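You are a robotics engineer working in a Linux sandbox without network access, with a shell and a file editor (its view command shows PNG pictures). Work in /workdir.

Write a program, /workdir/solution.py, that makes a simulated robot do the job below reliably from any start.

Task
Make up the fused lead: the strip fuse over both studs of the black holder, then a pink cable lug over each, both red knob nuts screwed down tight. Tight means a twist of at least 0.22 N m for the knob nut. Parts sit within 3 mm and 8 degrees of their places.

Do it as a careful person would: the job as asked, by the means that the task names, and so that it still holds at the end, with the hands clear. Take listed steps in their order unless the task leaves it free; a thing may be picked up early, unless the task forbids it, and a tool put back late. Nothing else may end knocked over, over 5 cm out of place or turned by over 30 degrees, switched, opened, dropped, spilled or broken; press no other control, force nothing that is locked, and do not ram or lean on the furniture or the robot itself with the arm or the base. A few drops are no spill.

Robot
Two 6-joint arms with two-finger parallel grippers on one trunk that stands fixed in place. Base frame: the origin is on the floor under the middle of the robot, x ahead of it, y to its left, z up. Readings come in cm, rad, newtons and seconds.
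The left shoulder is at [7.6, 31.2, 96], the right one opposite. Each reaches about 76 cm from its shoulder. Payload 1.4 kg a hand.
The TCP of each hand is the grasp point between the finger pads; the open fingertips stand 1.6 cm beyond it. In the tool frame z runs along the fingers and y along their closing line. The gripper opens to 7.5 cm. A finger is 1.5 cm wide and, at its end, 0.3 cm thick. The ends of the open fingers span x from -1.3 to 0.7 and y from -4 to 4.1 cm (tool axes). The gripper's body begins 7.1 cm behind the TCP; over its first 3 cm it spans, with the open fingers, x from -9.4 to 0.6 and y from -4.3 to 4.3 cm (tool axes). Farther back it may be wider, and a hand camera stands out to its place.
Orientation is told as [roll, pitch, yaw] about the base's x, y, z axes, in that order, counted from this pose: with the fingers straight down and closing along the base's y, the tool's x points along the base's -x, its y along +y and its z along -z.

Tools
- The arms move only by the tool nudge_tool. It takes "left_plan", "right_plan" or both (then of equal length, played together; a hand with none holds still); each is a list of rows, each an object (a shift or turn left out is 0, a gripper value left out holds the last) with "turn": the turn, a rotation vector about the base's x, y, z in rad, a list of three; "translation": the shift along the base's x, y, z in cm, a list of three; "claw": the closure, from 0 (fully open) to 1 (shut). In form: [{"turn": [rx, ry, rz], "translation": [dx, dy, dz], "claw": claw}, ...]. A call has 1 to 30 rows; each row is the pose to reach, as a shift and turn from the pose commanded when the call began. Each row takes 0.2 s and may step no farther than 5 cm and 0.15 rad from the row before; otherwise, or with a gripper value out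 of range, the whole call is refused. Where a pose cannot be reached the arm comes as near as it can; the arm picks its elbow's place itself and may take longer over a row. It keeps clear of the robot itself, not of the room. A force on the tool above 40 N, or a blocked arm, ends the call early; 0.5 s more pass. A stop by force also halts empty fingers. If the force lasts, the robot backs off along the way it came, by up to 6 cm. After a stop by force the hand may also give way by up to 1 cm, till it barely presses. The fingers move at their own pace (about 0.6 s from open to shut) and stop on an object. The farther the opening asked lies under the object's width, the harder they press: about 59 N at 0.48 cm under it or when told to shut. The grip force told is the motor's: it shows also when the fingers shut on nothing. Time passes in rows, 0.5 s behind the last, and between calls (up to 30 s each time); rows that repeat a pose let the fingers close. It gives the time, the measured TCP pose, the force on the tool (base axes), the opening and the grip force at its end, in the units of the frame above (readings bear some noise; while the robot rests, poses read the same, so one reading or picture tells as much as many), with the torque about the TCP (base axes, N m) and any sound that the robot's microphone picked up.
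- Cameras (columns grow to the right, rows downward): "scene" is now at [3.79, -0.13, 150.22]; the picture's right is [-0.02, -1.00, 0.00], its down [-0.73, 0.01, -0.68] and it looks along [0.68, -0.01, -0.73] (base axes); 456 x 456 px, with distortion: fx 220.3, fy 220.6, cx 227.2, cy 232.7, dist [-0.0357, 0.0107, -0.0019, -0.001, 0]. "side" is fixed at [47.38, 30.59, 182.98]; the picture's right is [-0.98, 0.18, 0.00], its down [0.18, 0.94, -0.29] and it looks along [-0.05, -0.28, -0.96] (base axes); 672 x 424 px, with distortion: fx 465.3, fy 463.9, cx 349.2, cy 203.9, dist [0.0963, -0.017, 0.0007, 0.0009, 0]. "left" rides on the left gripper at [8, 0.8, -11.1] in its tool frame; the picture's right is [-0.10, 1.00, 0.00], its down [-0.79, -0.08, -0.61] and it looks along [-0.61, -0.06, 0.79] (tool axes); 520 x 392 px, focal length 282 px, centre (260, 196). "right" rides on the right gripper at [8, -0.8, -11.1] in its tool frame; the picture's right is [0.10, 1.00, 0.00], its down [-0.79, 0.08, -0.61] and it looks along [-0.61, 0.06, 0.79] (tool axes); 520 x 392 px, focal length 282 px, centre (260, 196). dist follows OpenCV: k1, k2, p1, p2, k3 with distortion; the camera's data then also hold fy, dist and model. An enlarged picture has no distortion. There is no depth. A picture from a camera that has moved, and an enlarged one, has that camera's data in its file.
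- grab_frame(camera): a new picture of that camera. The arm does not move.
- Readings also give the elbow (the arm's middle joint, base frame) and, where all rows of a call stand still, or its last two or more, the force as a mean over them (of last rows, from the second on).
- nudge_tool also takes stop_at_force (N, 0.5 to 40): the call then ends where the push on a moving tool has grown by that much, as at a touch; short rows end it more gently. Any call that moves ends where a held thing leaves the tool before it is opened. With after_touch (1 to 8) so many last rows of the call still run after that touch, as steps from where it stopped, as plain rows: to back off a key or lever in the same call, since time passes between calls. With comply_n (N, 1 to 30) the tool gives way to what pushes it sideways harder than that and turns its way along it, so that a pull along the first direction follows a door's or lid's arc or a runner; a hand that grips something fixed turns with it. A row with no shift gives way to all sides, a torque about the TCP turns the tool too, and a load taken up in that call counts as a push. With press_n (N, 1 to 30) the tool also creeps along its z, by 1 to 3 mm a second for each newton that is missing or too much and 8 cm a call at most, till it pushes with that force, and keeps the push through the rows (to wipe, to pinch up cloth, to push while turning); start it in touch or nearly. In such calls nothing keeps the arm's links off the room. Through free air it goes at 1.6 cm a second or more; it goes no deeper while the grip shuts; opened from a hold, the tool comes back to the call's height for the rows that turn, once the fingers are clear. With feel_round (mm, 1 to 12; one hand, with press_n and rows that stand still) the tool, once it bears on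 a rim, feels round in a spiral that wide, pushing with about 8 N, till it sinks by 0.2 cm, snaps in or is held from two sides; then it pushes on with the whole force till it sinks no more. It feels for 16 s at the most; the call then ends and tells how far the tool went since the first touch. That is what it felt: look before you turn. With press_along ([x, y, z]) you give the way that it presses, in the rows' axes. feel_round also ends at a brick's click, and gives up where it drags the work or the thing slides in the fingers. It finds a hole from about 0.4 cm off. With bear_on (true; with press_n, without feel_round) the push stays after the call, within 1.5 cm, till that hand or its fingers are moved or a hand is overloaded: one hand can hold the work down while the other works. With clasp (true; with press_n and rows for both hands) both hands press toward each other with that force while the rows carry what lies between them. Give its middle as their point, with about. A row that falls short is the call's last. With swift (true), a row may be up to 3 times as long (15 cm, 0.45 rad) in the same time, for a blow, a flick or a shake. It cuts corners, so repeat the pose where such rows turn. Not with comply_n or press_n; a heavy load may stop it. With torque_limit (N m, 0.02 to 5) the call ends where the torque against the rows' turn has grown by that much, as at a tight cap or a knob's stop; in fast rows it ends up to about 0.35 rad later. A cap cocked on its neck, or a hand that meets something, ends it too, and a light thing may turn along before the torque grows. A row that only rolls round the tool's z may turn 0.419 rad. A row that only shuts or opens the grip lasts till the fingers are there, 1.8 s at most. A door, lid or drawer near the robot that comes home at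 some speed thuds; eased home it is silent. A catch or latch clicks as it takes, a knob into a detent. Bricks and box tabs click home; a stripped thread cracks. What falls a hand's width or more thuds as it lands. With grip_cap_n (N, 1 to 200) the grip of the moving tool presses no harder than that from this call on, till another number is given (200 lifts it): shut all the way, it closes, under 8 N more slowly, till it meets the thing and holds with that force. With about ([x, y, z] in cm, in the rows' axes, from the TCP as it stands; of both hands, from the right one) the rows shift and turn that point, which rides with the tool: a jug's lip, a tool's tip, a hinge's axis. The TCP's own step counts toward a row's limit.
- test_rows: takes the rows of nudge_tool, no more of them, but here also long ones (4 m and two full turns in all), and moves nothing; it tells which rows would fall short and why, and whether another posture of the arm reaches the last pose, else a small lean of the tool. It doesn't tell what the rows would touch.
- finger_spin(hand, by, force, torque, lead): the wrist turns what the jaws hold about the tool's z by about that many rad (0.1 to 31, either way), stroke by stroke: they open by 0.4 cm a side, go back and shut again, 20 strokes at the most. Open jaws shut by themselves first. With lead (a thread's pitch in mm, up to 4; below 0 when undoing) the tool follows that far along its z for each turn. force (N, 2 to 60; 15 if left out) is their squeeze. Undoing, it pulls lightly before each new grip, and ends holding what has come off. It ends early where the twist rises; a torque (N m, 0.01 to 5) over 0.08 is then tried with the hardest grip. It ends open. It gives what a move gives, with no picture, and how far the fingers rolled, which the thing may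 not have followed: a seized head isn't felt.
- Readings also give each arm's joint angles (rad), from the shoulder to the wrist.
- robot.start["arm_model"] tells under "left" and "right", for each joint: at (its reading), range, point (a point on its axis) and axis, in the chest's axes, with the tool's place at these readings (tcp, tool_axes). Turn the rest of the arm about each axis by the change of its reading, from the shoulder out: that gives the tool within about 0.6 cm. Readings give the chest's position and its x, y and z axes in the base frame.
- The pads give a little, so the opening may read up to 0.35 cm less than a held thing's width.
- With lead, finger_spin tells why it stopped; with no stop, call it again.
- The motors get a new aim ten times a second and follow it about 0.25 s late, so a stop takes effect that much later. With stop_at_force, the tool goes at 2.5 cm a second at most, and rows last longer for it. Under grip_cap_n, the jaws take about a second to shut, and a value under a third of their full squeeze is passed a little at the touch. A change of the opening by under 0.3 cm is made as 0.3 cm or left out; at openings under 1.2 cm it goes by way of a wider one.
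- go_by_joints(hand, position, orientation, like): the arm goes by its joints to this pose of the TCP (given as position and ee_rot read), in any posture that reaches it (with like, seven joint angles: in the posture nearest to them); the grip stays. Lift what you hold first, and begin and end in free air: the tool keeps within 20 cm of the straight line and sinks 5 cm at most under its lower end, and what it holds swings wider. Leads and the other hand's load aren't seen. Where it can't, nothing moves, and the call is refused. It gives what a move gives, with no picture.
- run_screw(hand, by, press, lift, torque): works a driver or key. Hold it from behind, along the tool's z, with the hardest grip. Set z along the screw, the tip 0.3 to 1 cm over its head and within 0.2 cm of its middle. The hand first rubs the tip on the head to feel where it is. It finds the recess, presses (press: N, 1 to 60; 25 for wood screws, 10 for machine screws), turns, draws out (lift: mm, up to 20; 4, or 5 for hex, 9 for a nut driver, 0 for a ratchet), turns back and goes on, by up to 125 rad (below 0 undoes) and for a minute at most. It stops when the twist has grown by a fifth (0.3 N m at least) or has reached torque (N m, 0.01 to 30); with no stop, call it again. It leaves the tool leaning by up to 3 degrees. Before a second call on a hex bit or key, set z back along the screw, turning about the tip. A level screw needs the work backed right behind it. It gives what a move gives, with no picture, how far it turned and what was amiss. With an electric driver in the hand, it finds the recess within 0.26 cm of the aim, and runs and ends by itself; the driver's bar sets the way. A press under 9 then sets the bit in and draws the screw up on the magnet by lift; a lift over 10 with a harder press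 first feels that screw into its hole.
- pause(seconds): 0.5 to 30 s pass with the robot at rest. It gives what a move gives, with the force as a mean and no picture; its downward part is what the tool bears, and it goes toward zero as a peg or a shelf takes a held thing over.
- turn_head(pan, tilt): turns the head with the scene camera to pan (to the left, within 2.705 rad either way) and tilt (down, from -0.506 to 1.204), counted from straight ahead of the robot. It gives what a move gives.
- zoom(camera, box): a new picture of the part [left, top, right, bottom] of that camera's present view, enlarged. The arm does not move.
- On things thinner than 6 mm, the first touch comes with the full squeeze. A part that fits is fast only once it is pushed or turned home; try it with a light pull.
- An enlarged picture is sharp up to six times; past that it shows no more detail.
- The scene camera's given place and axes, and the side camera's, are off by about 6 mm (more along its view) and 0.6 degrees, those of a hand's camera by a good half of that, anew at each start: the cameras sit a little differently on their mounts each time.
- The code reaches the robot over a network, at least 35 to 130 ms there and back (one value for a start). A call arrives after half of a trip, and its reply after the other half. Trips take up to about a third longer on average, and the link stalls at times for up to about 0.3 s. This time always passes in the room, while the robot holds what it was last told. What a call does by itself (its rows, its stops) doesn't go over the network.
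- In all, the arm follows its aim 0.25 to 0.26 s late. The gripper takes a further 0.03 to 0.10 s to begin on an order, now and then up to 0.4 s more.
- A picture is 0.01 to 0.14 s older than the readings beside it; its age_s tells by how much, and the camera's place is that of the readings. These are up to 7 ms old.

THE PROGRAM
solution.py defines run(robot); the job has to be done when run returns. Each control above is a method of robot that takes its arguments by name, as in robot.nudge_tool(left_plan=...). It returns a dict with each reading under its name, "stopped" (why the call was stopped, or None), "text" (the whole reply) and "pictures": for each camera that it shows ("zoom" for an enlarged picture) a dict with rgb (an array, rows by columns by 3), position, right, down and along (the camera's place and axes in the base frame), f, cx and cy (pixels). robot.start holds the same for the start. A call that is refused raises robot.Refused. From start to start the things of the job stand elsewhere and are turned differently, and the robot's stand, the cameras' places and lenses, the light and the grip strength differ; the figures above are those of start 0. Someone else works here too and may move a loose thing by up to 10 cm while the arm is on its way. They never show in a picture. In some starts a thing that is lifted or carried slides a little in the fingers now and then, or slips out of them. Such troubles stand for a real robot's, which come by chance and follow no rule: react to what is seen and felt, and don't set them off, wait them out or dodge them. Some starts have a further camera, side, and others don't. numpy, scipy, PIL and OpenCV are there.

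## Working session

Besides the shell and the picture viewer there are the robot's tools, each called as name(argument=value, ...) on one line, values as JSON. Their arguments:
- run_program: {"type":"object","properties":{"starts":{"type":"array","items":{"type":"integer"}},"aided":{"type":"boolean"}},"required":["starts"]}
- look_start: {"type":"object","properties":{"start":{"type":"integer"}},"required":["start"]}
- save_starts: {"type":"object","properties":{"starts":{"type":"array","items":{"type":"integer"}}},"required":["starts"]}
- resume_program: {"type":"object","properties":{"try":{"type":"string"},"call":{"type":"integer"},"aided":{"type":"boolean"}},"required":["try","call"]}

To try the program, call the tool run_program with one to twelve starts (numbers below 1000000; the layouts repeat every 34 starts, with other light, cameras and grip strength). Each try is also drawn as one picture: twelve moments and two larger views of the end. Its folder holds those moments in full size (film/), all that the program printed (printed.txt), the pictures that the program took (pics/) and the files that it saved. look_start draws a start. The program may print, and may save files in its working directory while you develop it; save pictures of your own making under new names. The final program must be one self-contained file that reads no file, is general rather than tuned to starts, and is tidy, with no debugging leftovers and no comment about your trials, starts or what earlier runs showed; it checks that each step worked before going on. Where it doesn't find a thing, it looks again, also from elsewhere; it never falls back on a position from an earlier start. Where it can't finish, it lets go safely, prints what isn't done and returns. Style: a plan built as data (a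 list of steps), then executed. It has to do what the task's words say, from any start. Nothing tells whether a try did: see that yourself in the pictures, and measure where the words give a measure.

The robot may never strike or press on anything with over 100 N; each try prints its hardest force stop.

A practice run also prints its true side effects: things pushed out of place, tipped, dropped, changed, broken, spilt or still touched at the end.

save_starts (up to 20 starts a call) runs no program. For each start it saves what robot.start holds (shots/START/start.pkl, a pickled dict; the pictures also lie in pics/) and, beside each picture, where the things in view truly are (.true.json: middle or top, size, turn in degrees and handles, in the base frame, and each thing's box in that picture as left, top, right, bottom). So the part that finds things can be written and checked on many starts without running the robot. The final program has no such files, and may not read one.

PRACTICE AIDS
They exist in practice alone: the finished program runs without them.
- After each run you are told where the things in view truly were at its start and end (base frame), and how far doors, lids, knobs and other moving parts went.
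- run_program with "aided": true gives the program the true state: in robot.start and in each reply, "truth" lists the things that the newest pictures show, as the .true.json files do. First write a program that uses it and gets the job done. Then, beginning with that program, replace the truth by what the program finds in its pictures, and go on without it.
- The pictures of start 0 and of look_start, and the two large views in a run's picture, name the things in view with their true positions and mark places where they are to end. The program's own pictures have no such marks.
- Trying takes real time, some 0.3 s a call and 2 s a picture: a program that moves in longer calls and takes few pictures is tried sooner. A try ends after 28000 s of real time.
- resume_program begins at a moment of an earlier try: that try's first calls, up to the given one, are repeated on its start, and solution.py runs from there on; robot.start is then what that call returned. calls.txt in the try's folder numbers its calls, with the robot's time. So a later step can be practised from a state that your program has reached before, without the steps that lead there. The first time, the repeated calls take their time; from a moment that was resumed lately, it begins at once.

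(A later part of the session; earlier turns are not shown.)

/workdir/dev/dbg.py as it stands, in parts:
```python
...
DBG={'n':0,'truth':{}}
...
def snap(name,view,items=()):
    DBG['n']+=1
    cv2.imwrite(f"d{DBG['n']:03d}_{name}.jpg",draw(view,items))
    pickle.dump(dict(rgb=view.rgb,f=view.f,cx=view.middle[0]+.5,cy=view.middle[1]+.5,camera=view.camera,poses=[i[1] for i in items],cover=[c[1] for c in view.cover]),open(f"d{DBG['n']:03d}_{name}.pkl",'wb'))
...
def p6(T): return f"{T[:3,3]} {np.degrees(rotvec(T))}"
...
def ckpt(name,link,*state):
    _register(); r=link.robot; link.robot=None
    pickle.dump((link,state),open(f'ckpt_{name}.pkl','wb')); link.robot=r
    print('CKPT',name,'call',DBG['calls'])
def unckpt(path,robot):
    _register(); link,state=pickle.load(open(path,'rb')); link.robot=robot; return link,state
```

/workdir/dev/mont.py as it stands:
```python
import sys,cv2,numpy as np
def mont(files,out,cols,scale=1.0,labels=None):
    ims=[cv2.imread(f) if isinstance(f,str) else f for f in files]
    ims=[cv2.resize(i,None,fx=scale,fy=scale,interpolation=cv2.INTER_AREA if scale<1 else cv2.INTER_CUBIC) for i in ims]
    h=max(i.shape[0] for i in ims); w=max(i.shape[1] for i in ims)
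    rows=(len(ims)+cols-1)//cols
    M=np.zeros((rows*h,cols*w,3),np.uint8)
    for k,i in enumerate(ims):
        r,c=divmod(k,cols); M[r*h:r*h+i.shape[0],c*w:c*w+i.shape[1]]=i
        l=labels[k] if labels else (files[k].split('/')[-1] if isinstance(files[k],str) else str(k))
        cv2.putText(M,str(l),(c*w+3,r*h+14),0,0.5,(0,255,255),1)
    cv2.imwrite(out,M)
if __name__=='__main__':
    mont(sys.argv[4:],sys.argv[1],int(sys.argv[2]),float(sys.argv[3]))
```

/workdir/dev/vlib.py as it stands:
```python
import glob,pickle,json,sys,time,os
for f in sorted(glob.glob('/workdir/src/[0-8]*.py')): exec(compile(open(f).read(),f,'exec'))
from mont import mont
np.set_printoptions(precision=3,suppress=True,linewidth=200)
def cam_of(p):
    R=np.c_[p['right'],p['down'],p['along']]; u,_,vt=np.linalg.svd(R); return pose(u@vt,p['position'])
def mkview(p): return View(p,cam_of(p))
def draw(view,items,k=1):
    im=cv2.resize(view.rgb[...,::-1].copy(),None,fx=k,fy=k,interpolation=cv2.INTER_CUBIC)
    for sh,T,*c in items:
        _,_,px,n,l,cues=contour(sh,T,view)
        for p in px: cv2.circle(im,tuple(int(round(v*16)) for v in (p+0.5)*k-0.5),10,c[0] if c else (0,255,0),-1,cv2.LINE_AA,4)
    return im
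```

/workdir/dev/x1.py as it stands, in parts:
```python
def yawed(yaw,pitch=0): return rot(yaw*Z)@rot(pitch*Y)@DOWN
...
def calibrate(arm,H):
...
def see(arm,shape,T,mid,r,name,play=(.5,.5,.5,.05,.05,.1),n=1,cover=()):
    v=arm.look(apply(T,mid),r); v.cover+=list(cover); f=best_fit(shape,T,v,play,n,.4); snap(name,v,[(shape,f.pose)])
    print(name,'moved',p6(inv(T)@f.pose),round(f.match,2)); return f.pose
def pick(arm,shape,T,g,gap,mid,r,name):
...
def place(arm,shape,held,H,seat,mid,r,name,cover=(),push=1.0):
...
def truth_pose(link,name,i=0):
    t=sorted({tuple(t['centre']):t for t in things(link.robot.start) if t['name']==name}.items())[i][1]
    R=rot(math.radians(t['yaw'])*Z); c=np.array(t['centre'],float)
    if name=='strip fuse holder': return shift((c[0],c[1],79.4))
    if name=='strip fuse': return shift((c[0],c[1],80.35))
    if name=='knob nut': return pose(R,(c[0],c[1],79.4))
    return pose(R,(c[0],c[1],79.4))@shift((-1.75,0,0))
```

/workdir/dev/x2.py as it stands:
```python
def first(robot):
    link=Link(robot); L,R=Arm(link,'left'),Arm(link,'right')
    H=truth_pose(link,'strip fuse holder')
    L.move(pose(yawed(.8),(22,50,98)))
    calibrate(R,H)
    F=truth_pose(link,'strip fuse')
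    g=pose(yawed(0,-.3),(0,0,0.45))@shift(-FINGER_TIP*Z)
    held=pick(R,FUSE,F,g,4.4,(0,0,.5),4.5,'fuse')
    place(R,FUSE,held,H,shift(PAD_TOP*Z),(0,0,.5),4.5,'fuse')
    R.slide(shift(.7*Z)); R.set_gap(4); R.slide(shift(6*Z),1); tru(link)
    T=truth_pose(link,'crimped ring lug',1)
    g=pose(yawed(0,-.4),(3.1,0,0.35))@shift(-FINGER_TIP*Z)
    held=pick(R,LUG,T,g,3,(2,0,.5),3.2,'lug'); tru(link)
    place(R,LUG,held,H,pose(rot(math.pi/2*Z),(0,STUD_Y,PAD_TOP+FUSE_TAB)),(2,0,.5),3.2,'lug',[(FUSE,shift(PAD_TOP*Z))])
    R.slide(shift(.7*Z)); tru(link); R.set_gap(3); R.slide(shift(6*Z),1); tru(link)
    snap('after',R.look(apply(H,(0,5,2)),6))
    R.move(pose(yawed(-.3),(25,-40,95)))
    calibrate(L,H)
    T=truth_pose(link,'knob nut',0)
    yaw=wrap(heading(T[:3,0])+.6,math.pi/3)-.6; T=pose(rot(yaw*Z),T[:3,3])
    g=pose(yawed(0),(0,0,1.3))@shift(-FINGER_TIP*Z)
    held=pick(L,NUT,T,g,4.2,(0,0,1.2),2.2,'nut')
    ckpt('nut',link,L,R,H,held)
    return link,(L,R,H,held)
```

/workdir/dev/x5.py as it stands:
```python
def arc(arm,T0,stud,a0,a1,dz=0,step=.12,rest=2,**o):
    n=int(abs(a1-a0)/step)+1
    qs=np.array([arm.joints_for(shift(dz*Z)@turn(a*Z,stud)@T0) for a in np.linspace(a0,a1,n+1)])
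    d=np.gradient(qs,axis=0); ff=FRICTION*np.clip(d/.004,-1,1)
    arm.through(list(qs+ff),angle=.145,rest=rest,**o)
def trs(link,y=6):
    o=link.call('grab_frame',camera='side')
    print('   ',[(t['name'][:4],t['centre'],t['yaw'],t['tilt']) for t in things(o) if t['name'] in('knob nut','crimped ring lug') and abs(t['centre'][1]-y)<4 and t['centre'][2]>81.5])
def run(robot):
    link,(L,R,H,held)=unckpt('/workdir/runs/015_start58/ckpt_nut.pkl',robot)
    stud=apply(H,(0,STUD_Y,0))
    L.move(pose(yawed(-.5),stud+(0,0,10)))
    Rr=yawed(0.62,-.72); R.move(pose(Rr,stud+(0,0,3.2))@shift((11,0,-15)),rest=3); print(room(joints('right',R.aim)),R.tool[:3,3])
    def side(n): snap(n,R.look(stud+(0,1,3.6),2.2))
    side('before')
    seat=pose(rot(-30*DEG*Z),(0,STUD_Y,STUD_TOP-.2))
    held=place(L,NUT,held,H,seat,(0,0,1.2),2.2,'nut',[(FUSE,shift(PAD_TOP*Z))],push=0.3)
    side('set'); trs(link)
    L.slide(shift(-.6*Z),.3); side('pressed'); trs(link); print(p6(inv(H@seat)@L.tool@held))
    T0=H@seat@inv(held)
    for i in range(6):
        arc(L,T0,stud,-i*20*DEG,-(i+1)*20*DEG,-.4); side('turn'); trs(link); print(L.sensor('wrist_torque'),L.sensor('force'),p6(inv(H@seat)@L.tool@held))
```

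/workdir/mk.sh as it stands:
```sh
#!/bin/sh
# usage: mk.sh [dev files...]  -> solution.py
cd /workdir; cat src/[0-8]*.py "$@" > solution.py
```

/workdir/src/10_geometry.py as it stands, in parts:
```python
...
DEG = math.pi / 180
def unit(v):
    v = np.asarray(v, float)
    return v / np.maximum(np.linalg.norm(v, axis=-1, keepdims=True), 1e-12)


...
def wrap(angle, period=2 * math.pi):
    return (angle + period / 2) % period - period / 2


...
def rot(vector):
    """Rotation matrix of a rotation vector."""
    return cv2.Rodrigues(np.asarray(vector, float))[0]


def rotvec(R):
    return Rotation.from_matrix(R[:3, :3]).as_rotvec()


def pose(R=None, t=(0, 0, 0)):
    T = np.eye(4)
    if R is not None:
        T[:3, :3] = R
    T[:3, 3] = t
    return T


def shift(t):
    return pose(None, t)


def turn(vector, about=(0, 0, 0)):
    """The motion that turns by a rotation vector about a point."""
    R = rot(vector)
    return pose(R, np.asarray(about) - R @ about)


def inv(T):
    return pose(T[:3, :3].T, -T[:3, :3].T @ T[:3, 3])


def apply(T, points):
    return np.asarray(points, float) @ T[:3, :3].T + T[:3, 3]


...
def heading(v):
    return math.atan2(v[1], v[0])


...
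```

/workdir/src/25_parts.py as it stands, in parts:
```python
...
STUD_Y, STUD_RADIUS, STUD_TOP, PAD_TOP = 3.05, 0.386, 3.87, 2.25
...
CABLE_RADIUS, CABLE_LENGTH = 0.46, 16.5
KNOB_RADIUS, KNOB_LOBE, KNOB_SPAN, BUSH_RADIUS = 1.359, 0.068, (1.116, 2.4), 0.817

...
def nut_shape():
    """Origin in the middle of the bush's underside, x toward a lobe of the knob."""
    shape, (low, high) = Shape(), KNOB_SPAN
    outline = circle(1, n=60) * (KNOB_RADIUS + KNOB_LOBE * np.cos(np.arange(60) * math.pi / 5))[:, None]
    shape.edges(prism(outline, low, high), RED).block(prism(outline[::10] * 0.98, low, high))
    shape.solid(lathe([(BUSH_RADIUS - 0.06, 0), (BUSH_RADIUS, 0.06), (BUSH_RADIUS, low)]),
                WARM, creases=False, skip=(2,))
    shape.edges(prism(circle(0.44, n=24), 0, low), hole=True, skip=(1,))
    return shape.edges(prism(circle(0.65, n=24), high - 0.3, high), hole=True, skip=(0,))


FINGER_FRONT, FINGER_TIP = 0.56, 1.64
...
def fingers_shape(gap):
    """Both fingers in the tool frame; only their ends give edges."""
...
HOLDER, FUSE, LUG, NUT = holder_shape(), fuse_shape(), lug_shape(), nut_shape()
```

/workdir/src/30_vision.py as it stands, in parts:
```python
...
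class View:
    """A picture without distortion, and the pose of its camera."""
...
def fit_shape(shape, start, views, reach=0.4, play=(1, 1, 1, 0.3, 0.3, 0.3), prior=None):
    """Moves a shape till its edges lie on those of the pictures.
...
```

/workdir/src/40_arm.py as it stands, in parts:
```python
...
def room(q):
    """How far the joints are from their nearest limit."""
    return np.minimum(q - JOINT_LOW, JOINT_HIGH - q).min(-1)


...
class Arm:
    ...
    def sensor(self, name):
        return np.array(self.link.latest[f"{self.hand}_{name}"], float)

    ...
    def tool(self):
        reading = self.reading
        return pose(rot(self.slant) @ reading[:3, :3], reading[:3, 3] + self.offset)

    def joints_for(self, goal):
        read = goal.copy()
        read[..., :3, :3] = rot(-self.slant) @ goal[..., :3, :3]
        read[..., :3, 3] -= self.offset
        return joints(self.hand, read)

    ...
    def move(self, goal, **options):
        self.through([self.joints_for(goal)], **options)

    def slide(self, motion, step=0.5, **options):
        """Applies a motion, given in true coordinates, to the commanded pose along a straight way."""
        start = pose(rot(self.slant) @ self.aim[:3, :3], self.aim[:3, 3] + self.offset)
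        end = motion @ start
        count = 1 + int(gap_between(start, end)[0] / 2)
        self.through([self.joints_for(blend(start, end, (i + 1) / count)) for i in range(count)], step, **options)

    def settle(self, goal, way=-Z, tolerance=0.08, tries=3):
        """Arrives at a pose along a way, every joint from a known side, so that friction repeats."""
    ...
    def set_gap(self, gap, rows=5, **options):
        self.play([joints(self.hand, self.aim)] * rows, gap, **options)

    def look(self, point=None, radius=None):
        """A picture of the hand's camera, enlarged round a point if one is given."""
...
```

View /workdir/dev/m1.png

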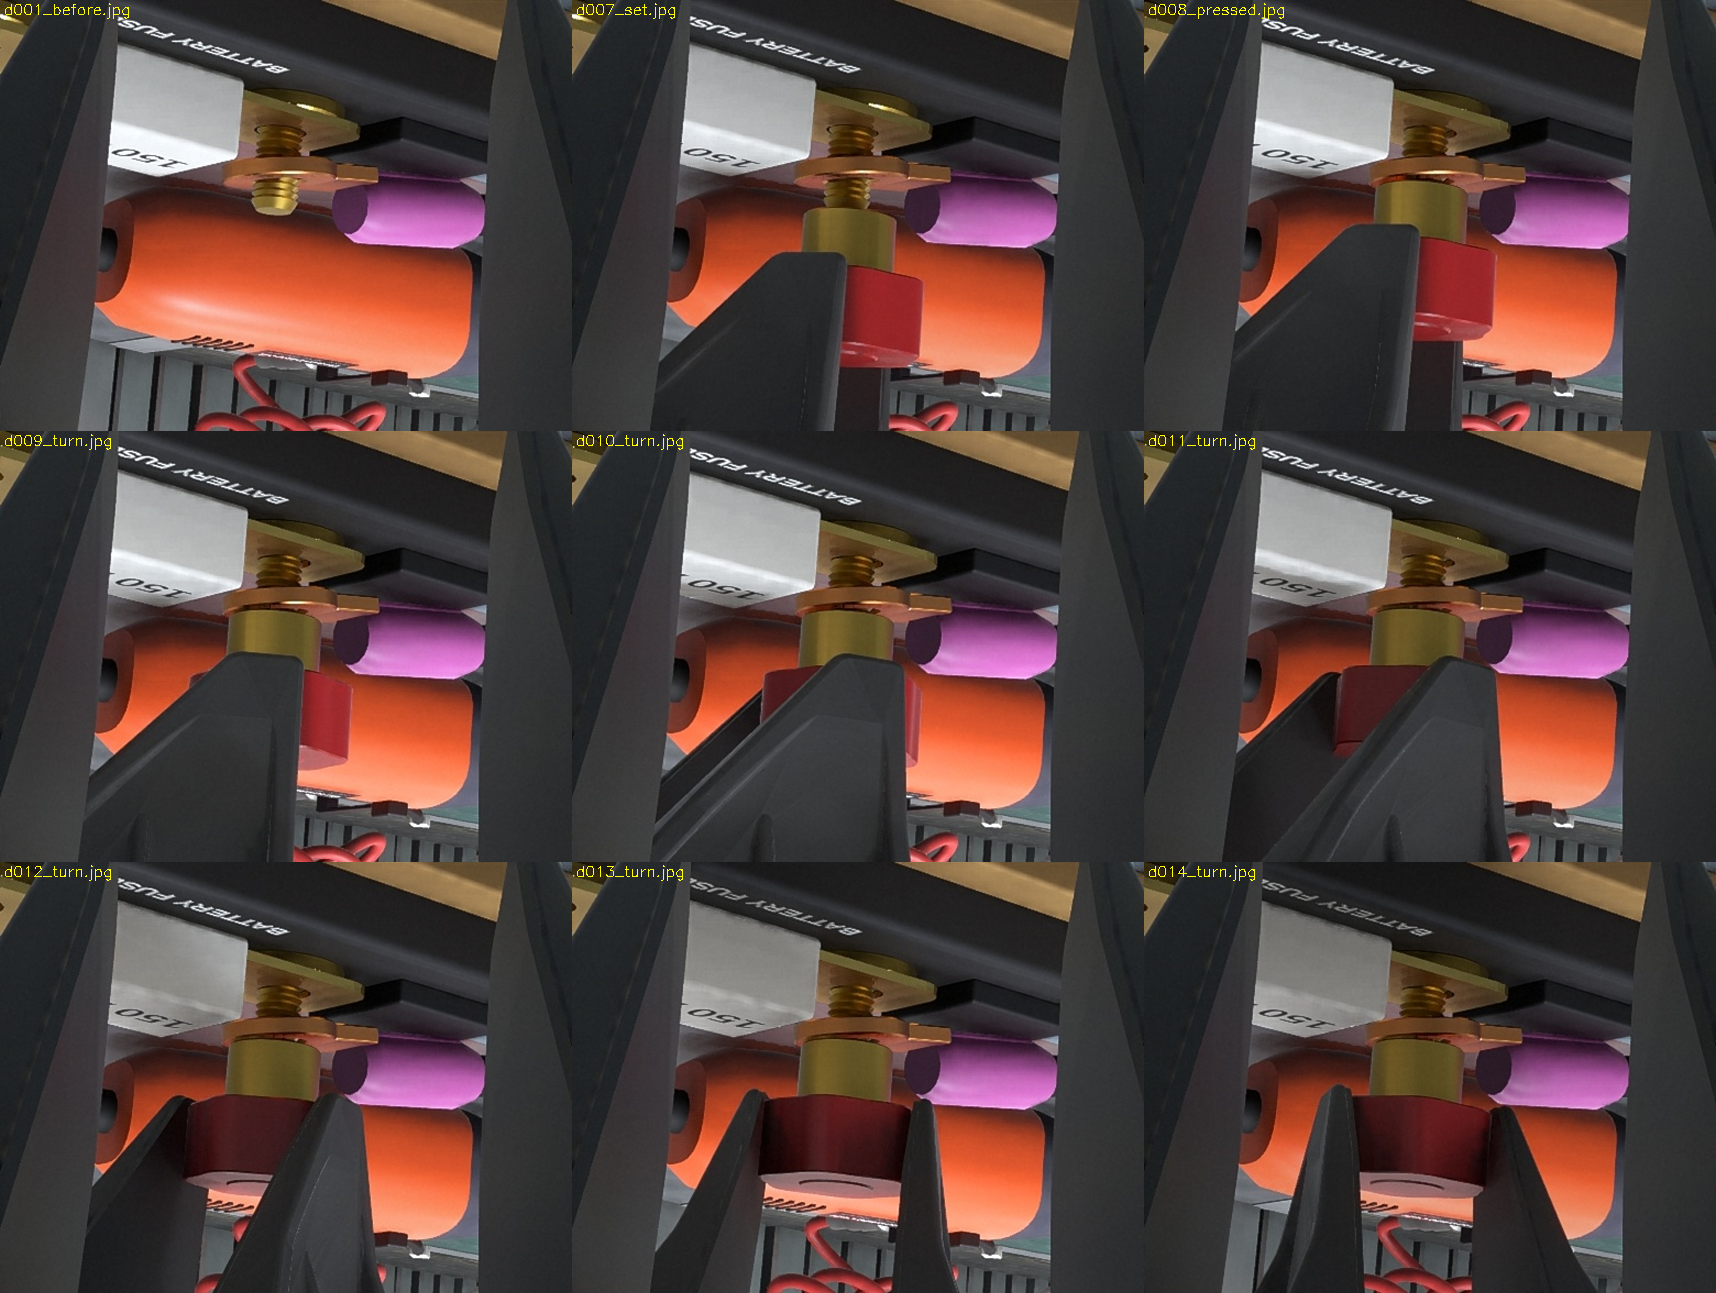

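```bash
cd /workdir/dev && cat > c5.py <<'E'
from vlib import *
H=shift((42.5,2,79.4))
def load(f):
    p=pickle.load(open(f,'rb')); return View(p,p['camera']),p
yaws=[-90,156,37,-86,155,36,-86,154,34,-86,154,50]
for i,f in enumerate(sorted(glob.glob('../runs/015_start58/d*_mid.pkl'))):
    v,p=load(f); N=pose(rot(yaws[i]*DEG*Z),(42.5,5.05,82.9-.0417*i))
    fing=(fingers_shape(4.4),p['cover'][0])
    v.cover=[fing,(FUSE,H@shift(PAD_TOP*Z)),(NUT,N)]
    fh=fit_shape(HOLDER,H,[v],.6,(.5,.5,.5,.03,.03,.03))
    v.cover=[fing]
    fn=fit_shape(NUT,fh.pose@inv(H)@N,[v],.3,(.5,.5,.5,.01,.01,.1))
    E=H@inv(fh.pose)@fn.pose
    print(i,(fh.pose[:3,3]-H[:3,3]),np.degrees(rotvec(fh.pose)),round(fh.match,2),'nut err',E[:3,3]-N[:3,3],round(fn.match,2),'ray',unit(N[:3,3]+(0,0,2)-v.eye))
    if i in(0,5,11): cv2.imwrite(f'/tmp/g{i:02d}.png',draw(v,[(HOLDER,fh.pose),(NUT,fn.pose)],2))
E
python3 c5.py; python3 mont.py m1.png 2 .85 /tmp/g00.png /tmp/g11.png
```

```text
0 [ 0.129  0.302 -0.188] [-0.661 -1.076  0.132] 0.39 nut err [ 0.278 -0.209 -0.41 ] 0.48 ray [ 0.423 -0.376 -0.825]
1 [ 0.113  0.272 -0.13 ] [0.13  0.014 0.314] 0.42 nut err [ 0.235 -0.133 -0.521] 0.45 ray [ 0.418 -0.366 -0.832]
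2 [ 0.146  0.295 -0.137] [-0.088 -0.162  0.183] 0.42 nut err [ 0.187 -0.155 -0.478] 0.43 ray [ 0.424 -0.371 -0.826]
3 [ 0.152  0.272 -0.086] [0.6   0.256 0.355] 0.43 nut err [ 0.205 -0.076 -0.559] 0.46 ray [ 0.432 -0.379 -0.818]
4 [ 0.101  0.274 -0.119] [0.377 0.132 0.323] 0.42 nut err [ 0.225 -0.109 -0.542] 0.45 ray [ 0.42  -0.377 -0.826]
5 [ 0.106  0.261 -0.123] [-0.121 -0.269  0.169] 0.44 nut err [ 0.204 -0.2   -0.487] 0.44 ray [ 0.421 -0.381 -0.823]
6 [ 0.141  0.267 -0.117] [ 0.077 -0.19   0.306] 0.46 nut err [ 0.198 -0.203 -0.525] 0.45 ray [ 0.425 -0.375 -0.824]
7 [ 0.117  0.274 -0.11 ] [-0.069 -0.325  0.253] 0.43 nut err [ 0.22  -0.156 -0.514] 0.46 ray [ 0.414 -0.373 -0.83 ]
8 [ 0.118  0.27  -0.132] [-0.266 -0.49   0.236] 0.43 nut err [ 0.202 -0.21  -0.491] 0.43 ray [ 0.422 -0.368 -0.829]
9 [ 0.112  0.275 -0.049] [0.822 0.532 0.538] 0.42 nut err [ 0.243 -0.074 -0.606] 0.44 ray [ 0.429 -0.373 -0.823]
10 [ 0.106  0.247 -0.096] [0.684 0.673 0.511] 0.44 nut err [ 0.179 -0.067 -0.56 ] 0.44 ray [ 0.423 -0.368 -0.828]
11 [ 0.076  0.274 -0.075] [1.016 0.905 0.592] 0.42 nut err [ 0.199 -0.035 -0.577] 0.43 ray [ 0.42  -0.375 -0.827]
```

View /workdir/dev/m1.png

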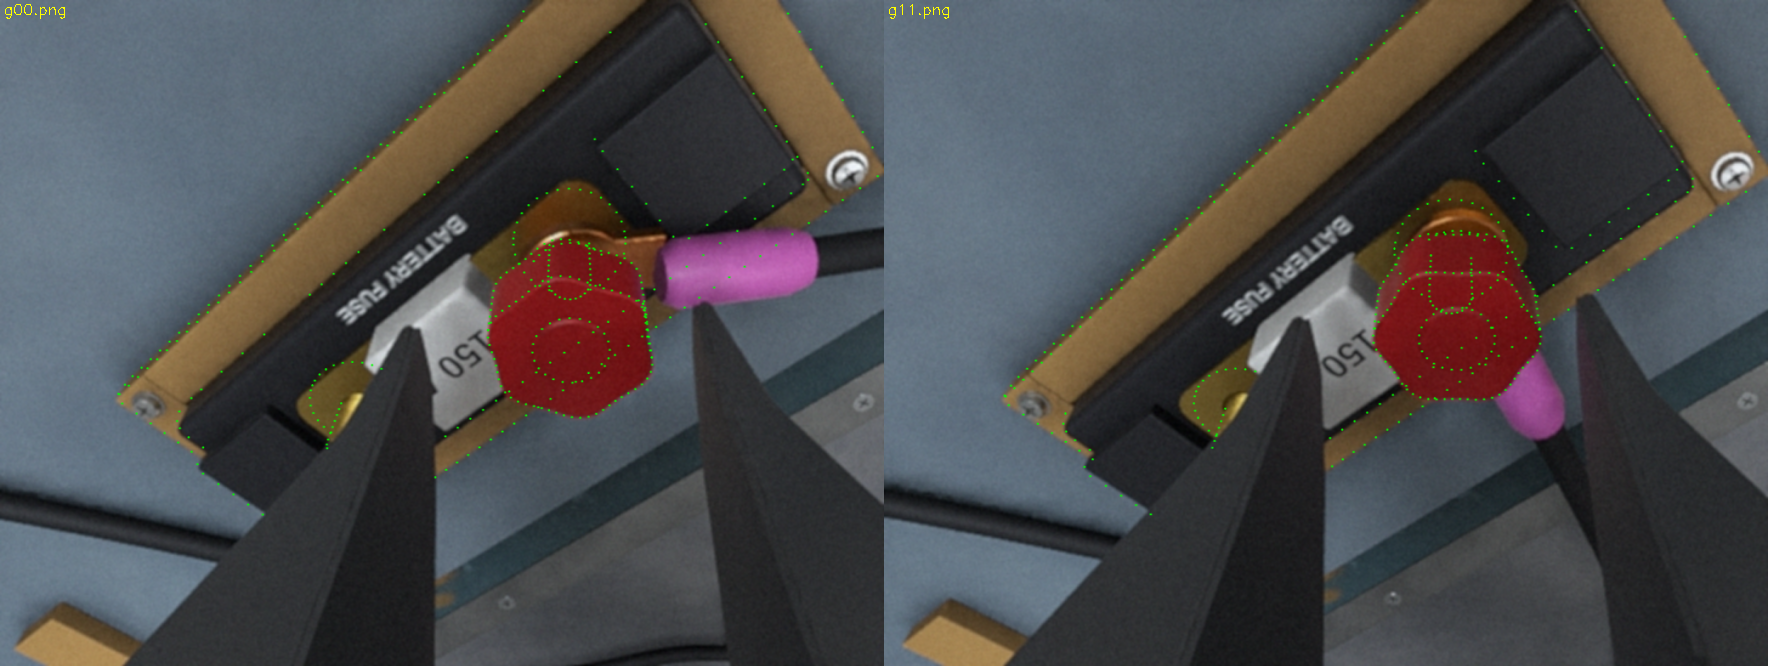

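```bash
cd /workdir && sed -i 's/= 1.359, 0.068, (1.116, 2.4), 0.817/= 1.31, 0.066, (1.16, 2.4), 0.787/; s/circle(0.44, n=24), 0, low/circle(0.425, n=24), 0, low/; s/circle(0.65, n=24), high/circle(0.625, n=24), high/' src/25_parts.py
python3 - <<'E'
s=open('dev/x5.py').read()
s=s[:s.index('def run(robot)')]+'''def run(robot):
    link,(L,R,H,held)=unckpt('/workdir/runs/015_start58/ckpt_nut.pkl',robot)
    stud=apply(H,(0,STUD_Y,0))
    L.move(pose(yawed(-.5),stud+(0,0,10)),rest=3)
    held=inv(L.tool)@see(L,NUT,L.tool@held,(0,0,1.2),2.2,'nut',(.5,.5,.5,.03,.03,.05))
    print('held',p6(held))
    Rr=yawed(0.62,-.72); R.move(pose(Rr,stud+(0,0,3.2))@shift((11,0,-15)),rest=3)
    def side(n): snap(n,R.look(stud+(0,1,3.6),2.2))
    seat=pose(rot(-30*DEG*Z),(0,STUD_Y,STUD_TOP-.3))
    held=place(L,NUT,held,H,seat,(0,0,1.2),2.2,'nut',[(FUSE,shift(PAD_TOP*Z))],push=0.5)
    trs(link)
    T0=H@seat@inv(held); A=-120*DEG
    arc(L,T0,stud,0,A,-.2); trs(link)
    T0=H@seat@pose(yawed(0),(0,0,1.45))@shift(-FINGER_TIP*Z); fix=np.zeros(3)
    for i in range(27):
        T0=shift(-.0417*Z)@T0
        L.set_gap(4.2,3)
        arc(L,shift(fix)@T0,stud+fix,A,0,0); e=L.tool[:3,3]-T0[:3,3]; fix-=.6*e
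        L.set_gap(0,3)
        tq=[]
        for a in((0,A),) if i<18 else ((0,A/3),(A/3,2*A/3),(2*A/3,A)):
            arc(L,T0,stud,*a,0); lagc=math.degrees(wrap(heading(L.tool[:3,0])-heading((turn(a[1]*Z)@T0)[:3,0])))
            tq.append((float(L.sensor('wrist_torque')[2]),round(lagc,1)))
            if tq[-1][0]>.35: break
        print(i,e,tq,L.gap,end=''); trs(link)
        if i%4==0 or tq[-1][0]>.35: side('turn')
        if tq[-1][0]>.35: break
    print('calls',DBG['calls'])
'''
open('dev/x5.py','w').write(s)
E
./mk.sh dev/dbg.py dev/x1.py dev/x5.py
```

```text
(no output)
```

resume_program(try="015_start58", call=111, aided=true)

```text
start 58: the program ran to its end; ended at 428 s after 118 calls; force stops 0; side effects: fh knob2 is still touched; picture: runs/018_start58/film.png
truly, at the start (base frame, cm): strip fuse middle [44.5, -17.0, 80.9], turned -90.0 degrees; crimped ring lug middle [36.7, 3.0, 80.0], turned 90.0 degrees; crimped ring lug middle [32.9, -16.2, 80.0], turned 30.0 degrees; knob nut middle [39.3, 20.5, 80.6], turned -43.0 degrees; knob nut middle [27.1, 5.3, 80.6], turned 32.0 degrees; short power cable middle [36.8, 14.0, 79.9]; fused lead pallet middle [37.0, 2.0, 79.1], turned -90.0 degrees; short power cable middle [42.4, -10.6, 79.9]; strip fuse holder middle [42.5, 2.0, 81.3], turned -90.0 degrees; direction switch middle [61.1, 24.1, 82.6], slid to 0.0 (shut 0.0, open 0.9); electric screwdriver middle [61.5, 23.8, 80.2], turned -83.0 degrees
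truly, at the end (base frame, cm): strip fuse middle [42.5, 2.1, 82.2], turned -90.0 degrees; crimped ring lug middle [44.0, 4.5, 82.6], turned -22.0 degrees; crimped ring lug middle [32.9, -16.2, 80.0], turned 30.0 degrees; knob nut middle [39.3, 20.5, 80.6], turned -43.0 degrees; knob nut middle [42.5, 5.1, 83.4], turned -29.0 degrees; strip fuse holder middle [42.5, 2.0, 81.4], turned -90.0 degrees; fused lead pallet middle [37.0, 2.0, 79.1], turned -90.0 degrees; short power cable middle [54.1, 0.6, 80.6]; short power cable middle [42.4, -10.6, 79.9]; electric screwdriver middle [61.5, 23.8, 80.2], turned -83.0 degrees; direction switch middle [61.1, 24.1, 82.6], slid to 0.0 (shut 0.0, open 0.9); screwdriver trigger middle [63.1, 28.7, 80.2], turned to -0.0 degrees (shut 0.0, open 6.0); torque ring middle [60.0, 33.8, 80.2], turned to -0.0 degrees (shut -60.0, open 60.0); screwdriver cord middle [69.2, -16.9, 78.5]; wired front panel middle [78.6, 10.5, 79.6], turned -77.0 degrees; screwdriver bit middle [59.5, 37.9, 80.2], turned to 0.0 degrees (shut 0.0, open 360.0)
truly, parts that move: direction switch slides from 0 (shut) to 9 (open) mm: 0 at the start, 0 to 0 on the way, 0 at the end; screwdriver trigger turns from 0 (shut) to 6 (open) degrees: -0 at the start, -0 to -0 on the way, -0 at the end; torque ring turns from -60 (shut) to 60 (open) degrees: -0 at the start, -0 to -0 on the way, -0 at the end; screwdriver bit turns from 0 (shut) to 360 (open) degrees: -0 at the start, -0 to -0 on the way, 0 at the end
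] [ 0.21 -0.33 -0.36] [ 8.  -3.5  1.9] [-0.2   0.08  0.05]
nut_down moved [-0.01 -0.    0.01] [-0.04  0.05 -0.16] 0.41
    [('crim', [42.5, 6.8, 82.9], 89.0, 9), ('knob', [42.5, 5.0, 84.2], 30.0, 1)]
    [('crim', [42.5, 6.8, 82.9], 90.0, 8), ('knob', [42.5, 5.0, 84.1], -87.0, 0)]
0 [0.15 0.13 0.23] [(0.07, 1.0)] 2.67    [('crim', [43.0, 6.7, 82.8], 76.0, 7), ('knob', [42.6, 5.0, 84.1], 153.0, 1)]
1 [-0.13 -0.02 -0.24] [(0.08, 0.9)] 2.73    [('crim', [43.0, 6.7, 82.9], 76.0, 6), ('knob', [42.5, 5.0, 84.1], 32.0, 1)]
2 [-0.03  0.18 -0.09] [(0.07, 0.6)] 2.56    [('crim', [42.9, 6.7, 82.8], 76.0, 6), ('knob', [42.5, 5.1, 84.0], -84.0, 0)]
3 [ 0.12 -0.09  0.05] [(0.08, 0.8)] 2.69    [('crim', [43.0, 6.7, 82.9], 76.0, 6), ('knob', [42.6, 5.0, 84.0], 155.0, 1)]
4 [-0.07 -0.05 -0.  ] [(0.04, 1.0)] 2.73    [('crim', [44.3, 4.8, 82.6], -8.0, 11), ('knob', [42.5, 5.0, 83.9], 36.0, 0)]
5 [-0.04  0.03  0.01] [(0.05, 1.0)] 2.54    [('crim', [44.3, 4.9, 82.3], -5.0, 15), ('knob', [42.5, 5.0, 83.8], -83.0, 0)]
6 [-0.06 -0.04 -0.05] [(0.08, 1.0)] 2.69    [('crim', [44.3, 4.9, 82.4], -5.0, 14), ('knob', [42.5, 5.0, 83.9], 157.0, 0)]
7 [ 0.04  0.16 -0.09] [(0.11, 0.9)] 2.71    [('crim', [44.2, 4.7, 82.4], -13.0, 13), ('knob', [42.5, 5.1, 83.8], 38.0, 0)]
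8 [0.06 0.02 0.11] [(0.08, 1.2)] 2.52    [('crim', [44.1, 4.2, 82.4], -31.0, 10), ('knob', [42.5, 5.1, 83.7], -81.0, 0)]
9 [-0.06 -0.02 -0.  ] [(0.08, 0.9)] 2.71    [('crim', [44.2, 4.5, 82.4], -19.0, 10), ('knob', [42.5, 5.1, 83.7], 159.0, 0)]
10 [-0.04 -0.05 -0.11] [(0.11, 1.0)] 2.54    [('crim', [43.9, 4.1, 82.5], -36.0, 7), ('knob', [42.5, 5.1, 83.6], 52.0, 0)]
11 [-0.08 -0.13  0.  ] [(0.07, 0.9)] 2.71    [('crim', [44.2, 4.5, 82.4], -21.0, 8), ('knob', [42.5, 5.1, 83.6], -68.0, 0)]
12 [ 0.1  -0.    0.17] [(0.07, 1.0)] 2.54    [('crim', [44.1, 4.5, 82.5], -21.0, 6), ('knob', [42.5, 5.1, 83.6], -173.0, 0)]
13 [ 0.03  0.06 -0.1 ] [(0.06, 0.9)] 2.69    [('crim', [44.1, 4.5, 82.5], -21.0, 5), ('knob', [42.5, 5.0, 83.6], 66.0, 0)]
14 [0.04 0.06 0.09] [(0.07, 1.0)] 2.71    [('crim', [44.1, 4.5, 82.5], -22.0, 3), ('knob', [42.5, 5.1, 83.5], -53.0, 0)]
15 [-0.03 -0.   -0.03] [(0.03, 1.2)] 2.54    [('crim', [44.1, 4.4, 82.5], -22.0, 2), ('knob', [42.5, 5.0, 83.5], -172.0, 0)]
16 [ 0.02 -0.13  0.14] [(0.08, 1.0)] 2.71    [('crim', [44.1, 4.5, 82.6], -22.0, 1), ('knob', [42.5, 5.1, 83.5], 68.0, 0)]
17 [-0.13  0.01 -0.12] [(1.07, 6.4)] 2.54    [('crim', [44.0, 4.5, 82.6], -22.0, 1), ('knob', [42.5, 5.1, 83.4], -28.0, 1)]
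calls 118
```

```bash
cd /workdir && d=$(ls -d runs/*_start58 | tail -1); head -24 $d/printed.txt | cut -c1-170; python3 dev/mont.py dev/m1.png 4 .85 $d/d*_turn.jpg
```

```text
nut moved [-0.26  0.02  0.37] [-0.42 -0.36 -0.01] 0.4
held [0.18 0.01 2.54] [  2.02 179.83   0.22]
nut over seat [0.1  0.08 1.68] [-0.08 -0.26  1.35] top 0.3 m 0.42 0.41 cal [-0.72  1.33  0.71] [ 0.12  0.4  -0.29]
nut over seat [-0.02  0.    0.86] [ 0.23 -0.03 -0.08] top 0.3 m 0.46 0.4 cal [-0.76  1.18  0.76] [ 0.11  0.46 -0.29]
  down [-0.07  0.    0.53] [ 0.22 -0.04 -0.19] [ 7.6 -5.8  0.5] [0.07 0.01 0.05]
  down [-0.03 -0.    0.28] [ 0.22 -0.15 -0.19] [ 7.3 -4.4  0.1] [0.04 0.   0.05]
  down [-0.02  0.02 -0.04] [ 0.28 -0.16 -0.25] [ 7.4 -4.3 -0.3] [-0.13  0.1   0.03]
  down [-0.03  0.   -0.08] [ 0.21 -0.33 -0.36] [ 8.  -3.5  1.9] [-0.2   0.08  0.05]
nut_down moved [-0.01 -0.    0.01] [-0.04  0.05 -0.16] 0.41
    [('crim', [42.5, 6.8, 82.9], 89.0, 9), ('knob', [42.5, 5.0, 84.2], 30.0, 1)]
    [('crim', [42.5, 6.8, 82.9], 90.0, 8), ('knob', [42.5, 5.0, 84.1], -87.0, 0)]
0 [0.15 0.13 0.23] [(0.07, 1.0)] 2.67    [('crim', [43.0, 6.7, 82.8], 76.0, 7), ('knob', [42.6, 5.0, 84.1], 153.0, 1)]
1 [-0.13 -0.02 -0.24] [(0.08, 0.9)] 2.73    [('crim', [43.0, 6.7, 82.9], 76.0, 6), ('knob', [42.5, 5.0, 84.1], 32.0, 1)]
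2 [-0.03  0.18 -0.09] [(0.07, 0.6)] 2.56    [('crim', [42.9, 6.7, 82.8], 76.0, 6), ('knob', [42.5, 5.1, 84.0], -84.0, 0)]
3 [ 0.12 -0.09  0.05] [(0.08, 0.8)] 2.69    [('crim', [43.0, 6.7, 82.9], 76.0, 6), ('knob', [42.6, 5.0, 84.0], 155.0, 1)]
4 [-0.07 -0.05 -0.  ] [(0.04, 1.0)] 2.73    [('crim', [44.3, 4.8, 82.6], -8.0, 11), ('knob', [42.5, 5.0, 83.9], 36.0, 0)]
5 [-0.04  0.03  0.01] [(0.05, 1.0)] 2.54    [('crim', [44.3, 4.9, 82.3], -5.0, 15), ('knob', [42.5, 5.0, 83.8], -83.0, 0)]
6 [-0.06 -0.04 -0.05] [(0.08, 1.0)] 2.69    [('crim', [44.3, 4.9, 82.4], -5.0, 14), ('knob', [42.5, 5.0, 83.9], 157.0, 0)]
7 [ 0.04  0.16 -0.09] [(0.11, 0.9)] 2.71    [('crim', [44.2, 4.7, 82.4], -13.0, 13), ('knob', [42.5, 5.1, 83.8], 38.0, 0)]
8 [0.06 0.02 0.11] [(0.08, 1.2)] 2.52    [('crim', [44.1, 4.2, 82.4], -31.0, 10), ('knob', [42.5, 5.1, 83.7], -81.0, 0)]
9 [-0.06 -0.02 -0.  ] [(0.08, 0.9)] 2.71    [('crim', [44.2, 4.5, 82.4], -19.0, 10), ('knob', [42.5, 5.1, 83.7], 159.0, 0)]
10 [-0.04 -0.05 -0.11] [(0.11, 1.0)] 2.54    [('crim', [43.9, 4.1, 82.5], -36.0, 7), ('knob', [42.5, 5.1, 83.6], 52.0, 0)]
11 [-0.08 -0.13  0.  ] [(0.07, 0.9)] 2.71    [('crim', [44.2, 4.5, 82.4], -21.0, 8), ('knob', [42.5, 5.1, 83.6], -68.0, 0)]
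12 [ 0.1  -0.    0.17] [(0.07, 1.0)] 2.54    [('crim', [44.1, 4.5, 82.5], -21.0, 6), ('knob', [42.5, 5.1, 83.6], -173.0, 0)]
```

View /workdir/dev/m1.png

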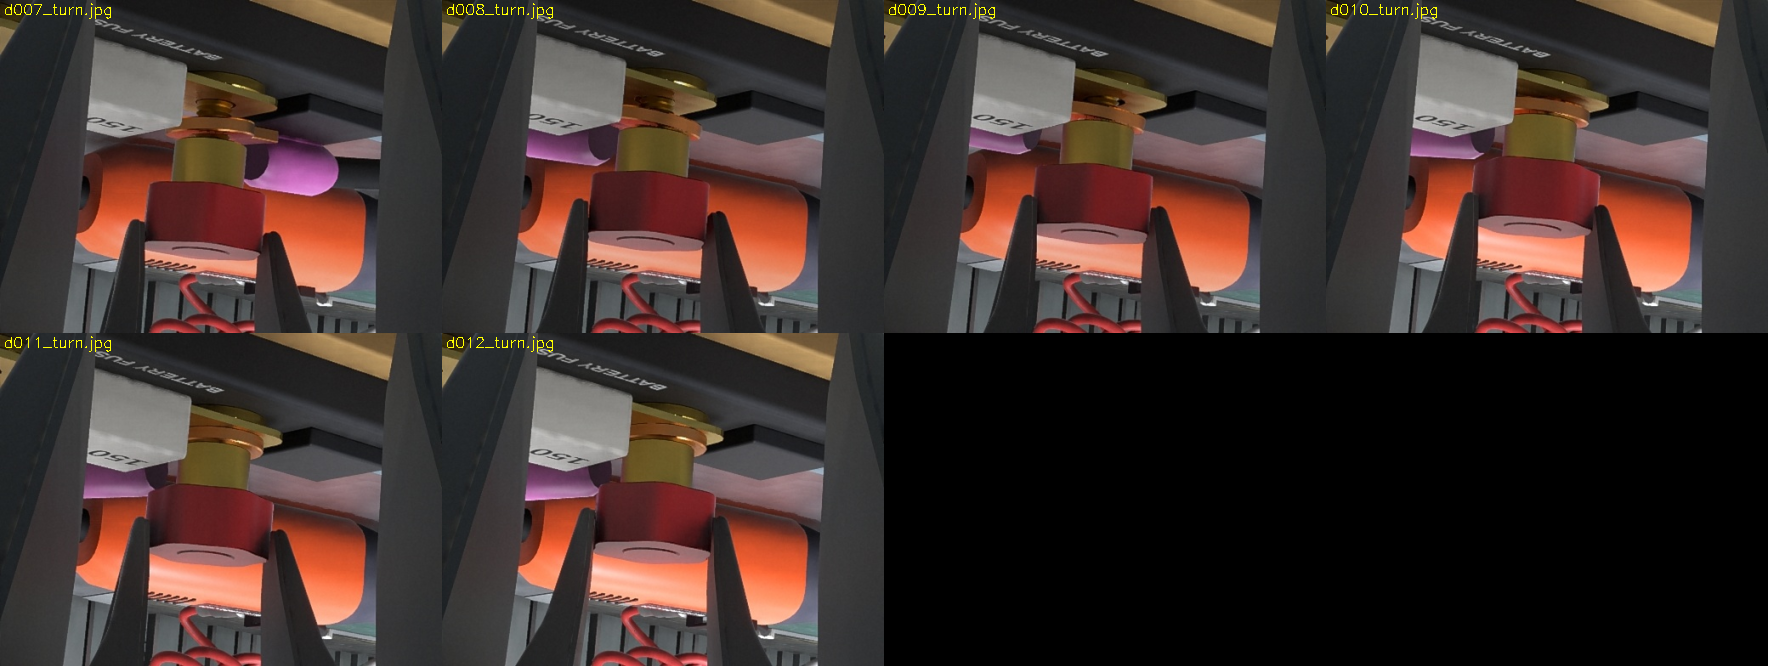

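```bash
cd /workdir
python3 - <<'E'
s=open('dev/x2.py').read()
s=s[:s.index("    R.move(pose(yawed(-.3),(25,-40,95)))")]
s+='''    calibrate(R,H)
    T=truth_pose(link,'knob nut',0)
    T=pose(rot((wrap(heading(T[:3,0])-.9,math.pi/3)+.9)*Z),T[:3,3])
    g=pose(yawed(0,-.35),(0,0,1.55))@shift(-FINGER_TIP*Z)
    held=pick(R,NUT,T,g,4.2,(0,0,1.2),2.2,'nut')
    R.move(pose(yawed(0.3),(30,-25,92)))
    calibrate(L,H)
    ckpt('nut',link,L,R,H,held)
    return link,(L,R,H,held)
'''
open('dev/x6.py','w').write(s)
s=open('dev/x5.py').read()
s=s[:s.index('def run(robot)')]+'''def run(robot):
    import io,contextlib
    with contextlib.redirect_stdout(io.StringIO()): link,(L,R,H,held)=first(robot)
    print('calls',DBG['calls'])
    stud=apply(H,(0,STUD_Y,0))
    G=pose(yawed(math.pi/2,.5),stud+(0,13,0.9))@shift(-FINGER_TIP*Z)
    print('room',room(L.joints_for(G)))
    L.move(shift(5*Z)@G,gap=3.5); L.settle(G); snap('cable',L.look())
    L.set_gap(0,7,grip_cap_n=15); print('cable gap',L.gap); L.settle(shift(2*Z)@G,Z,tries=1); trs(link); snap('cable',L.look())
    seat=pose(rot(70*DEG*Z),(0,STUD_Y,STUD_TOP-.3))
    with contextlib.redirect_stdout(io.StringIO()): held=place(R,NUT,held,H,seat,(0,0,1.2),2.2,'nut',[(FUSE,shift(PAD_TOP*Z))],push=0.5)
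    trs(link); print(p6(inv(H@seat)@R.tool@held))
    T0=H@seat@inv(held); A=-60*DEG
    arc(R,T0,stud,0,A,-.2); trs(link)
    T0=H@seat@pose(yawed(0,-.35),(0,0,1.5))@shift(-FINGER_TIP*Z); fix=np.zeros(3)
    for i in range(45):
        T0=shift(-.0208*Z)@T0
        R.set_gap(4.2,3)
        arc(R,shift(fix)@T0,stud+fix,A,0,0); e=R.tool[:3,3]-T0[:3,3]; fix-=.6*e
        R.set_gap(0,5,grip_cap_n=25)
        try: arc(R,T0,stud,0,A,0,torque_limit=.3); stop=None
        except Trouble as t: stop=t
        if i%3==0 or stop: print(i,e,R.sensor('wrist_torque')[2],R.gap,R.sensor('gripper_force'),stop,end=''); trs(link)
        if stop and i>20: break
    print(link.latest['text'])
    for i in range(6):
        R.slide(turn(-1.5*DEG*Z,stud),rest=3); print(R.sensor('wrist_torque'),R.gap,end=''); trs(link)
    R.set_gap(4.2,3); R.slide(shift(6*Z),1); L.set_gap(3.5); L.slide(shift(6*Z),1); trs(link)
'''
open('dev/x7.py','w').write(s)
E
./mk.sh dev/dbg.py dev/x1.py dev/x6.py dev/x7.py
```

```text
(no output)
```

run_program(starts=[58], aided=true)

```text
start 58: the program ran to its end; ended at 681 s after 360 calls; force stops 0; side effects: none; picture: runs/019_start58/film.png
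truly, at the start (base frame, cm): strip fuse middle [44.5, -17.0, 80.9], turned -90.0 degrees; crimped ring lug middle [36.7, 3.0, 80.0], turned 90.0 degrees; crimped ring lug middle [32.9, -16.2, 80.0], turned 30.0 degrees; knob nut middle [39.3, 20.5, 80.6], turned -43.0 degrees; knob nut middle [27.1, 5.3, 80.6], turned 32.0 degrees; short power cable middle [36.8, 14.0, 79.9]; fused lead pallet middle [37.0, 2.0, 79.1], turned -90.0 degrees; short power cable middle [42.4, -10.6, 79.9]; strip fuse holder middle [42.5, 2.0, 81.3], turned -90.0 degrees; direction switch middle [61.1, 24.1, 82.6], slid to 0.0 (shut 0.0, open 0.9); electric screwdriver middle [61.5, 23.8, 80.2], turned -83.0 degrees
truly, at the end (base frame, cm): strip fuse middle [42.6, 2.0, 82.2], turned -90.0 degrees; crimped ring lug middle [42.4, 6.9, 82.5], turned 95.0 degrees; crimped ring lug middle [32.9, -16.2, 80.0], turned 30.0 degrees; knob nut middle [39.1, 20.7, 80.6], turned -50.0 degrees; knob nut middle [42.5, 5.1, 83.4], turned 44.0 degrees; short power cable middle [41.4, 17.8, 81.2]; strip fuse holder middle [42.5, 2.1, 81.3], turned -90.0 degrees; fused lead pallet middle [37.0, 2.0, 79.1], turned -90.0 degrees; short power cable middle [42.4, -10.6, 79.9]; direction switch middle [61.1, 24.1, 82.6], slid to 0.0 (shut 0.0, open 0.9); electric screwdriver middle [61.5, 23.8, 80.2], turned -83.0 degrees; torque ring middle [60.0, 33.8, 80.2], turned to -0.0 degrees (shut -60.0, open 60.0); screwdriver trigger middle [63.1, 28.7, 80.2], turned to -0.0 degrees (shut 0.0, open 6.0); screwdriver bit middle [59.5, 37.9, 80.2], turned to -0.0 degrees (shut 0.0, open 360.0); air screwdriver bit middle [65.5, 35.1, 78.8], turned to -0.0 degrees (shut 0.0, open 360.0); small panel lug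 middle [73.0, 25.9, 78.2], turned -171.0 degrees
truly, parts that move: direction switch slides from 0 (shut) to 9 (open) mm: 0 at the start, 0 to 0 on the way, 0 at the end; screwdriver bit turns from 0 (shut) to 360 (open) degrees: -0 at the start, -0 to -0 on the way, -0 at the end; torque ring turns from -60 (shut) to 60 (open) degrees: -0 at the start, -0 to -0 on the way, -0 at the end; screwdriver trigger turns from 0 (shut) to 6 (open) degrees: -0 at the start, -0 to -0 on the way, -0 at the end; air screwdriver bit turns from 0 (shut) to 360 (open) degrees: -0 at the start, -0 to -0 on the way, -0 at the end
75 20.7 None    [('crim', [42.4, 6.9, 82.8], 96.0, 2), ('knob', [42.5, 5.1, 83.6], -39.0, 0)]
27 [-0.03  0.06  0.01] 0.09 2.75 21.5 None    [('crim', [42.4, 6.9, 82.7], 96.0, 2), ('knob', [42.5, 5.1, 83.5], 141.0, 0)]
30 [ 0.05  0.02 -0.04] 0.13 2.75 22.9 None    [('crim', [42.4, 6.9, 82.6], 96.0, 3), ('knob', [42.5, 5.1, 83.5], -39.0, 0)]
33 [-0.07 -0.09 -0.09] 0.11 2.75 21.8 None    [('crim', [42.4, 6.9, 82.5], 96.0, 1), ('knob', [42.5, 5.1, 83.4], 140.0, 0)]
36 [-0.03 -0.   -0.08] 0.44 2.67 25.2 None    [('crim', [42.4, 6.9, 82.5], 95.0, 0), ('knob', [42.5, 5.1, 83.4], 45.0, 0)]
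37 [-0.01 -0.08  0.09] 0.02 0.0 42.2 the right arm was stopped: stopped in row 12 (right hand): the held thing left the tool; the commanded pose is now the measured one    [('crim', [42.4, 6.9, 82.6], 95.0, 1), ('knob', [42.6, 5.1, 83.4], 44.0, 1)]
time: 662.7
left_position: [41.72, 18.52, 83.44]
left_ee_rot: [0.009, 0.468, 1.56]
left_force: [-0.6, -1.0, -0.3]
left_mean force: [1.84, -0.71, -2.6]
left_wrist_torque: [0.06, 0.02, 0.01]
left_finger_gap: 0.71
left_gripper_force: 19.0
left_joint angles: [0.002, 0.545, 0.0, 1.895, 0.714, 1.103, 1.557]
left_elbow: [21.69, 29.99, 118.6]
right_position: [39.98, 5.25, 85.77]
right_ee_rot: [0.023, -0.279, 0.173]
right_force: [-0.2, 1.5, 0.4]
right_mean force: [-6.87, -5.87, 1.39]
right_wrist_torque: [0.02, -0.08, 0.02]
right_finger_gap: 0.0
right_gripper_force: 42.2
right_joint angles: [0.801, 0.843, 0.0, 1.105, 0.953, 1.716, 0.607]
right_elbow: [21.1, -14.4, 113.6]
right joints allow a turn about the tool's z of: [1.396, -2.793]
chest position: [-0.01, 0.01, 96.0]
chest axes: [[1.0, 0.0, 0.0], [0.0, 1.0, 0.0], [0.0, 0.0, 1.0]]
head pan, tilt: [0.023, 1.1]
stopped in row 12 (right hand): the held thing left the tool; the commanded pose is now the measured one
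[ 0.02 -0.02  0.05] 0.0    [('crim', [42.4, 6.9, 82.5], 95.0, 0), ('knob', [42.5, 5.1, 83.4], 44.0, 0)]
[0.05 0.04 0.05] 0.0    [('crim', [42.4, 6.9, 82.5], 95.0, 0), ('knob', [42.5, 5.1, 83.4], 44.0, 0)]
[0.05 0.03 0.05] 0.0    [('crim', [42.4, 6.9, 82.5], 95.0, 0), ('knob', [42.5, 5.1, 83.4], 44.0, 0)]
[0.07 0.03 0.08] 0.0    [('crim', [42.4, 6.9, 82.5], 95.0, 0), ('knob', [42.5, 5.1, 83.4], 44.0, 0)]
[0.05 0.02 0.07] 0.0    [('crim', [42.4, 6.9, 82.5], 95.0, 0), ('knob', [42.5, 5.1, 83.4], 44.0, 0)]
[ 0.04 -0.02  0.08] 0.0    [('crim', [42.4, 6.9, 82.5], 95.0, 0), ('knob', [42.5, 5.1, 83.4], 44.0, 0)]
    [('crim', [42.4, 6.9, 82.5], 95.0, 0), ('knob', [42.5, 5.1, 83.4], 44.0, 0)]
```

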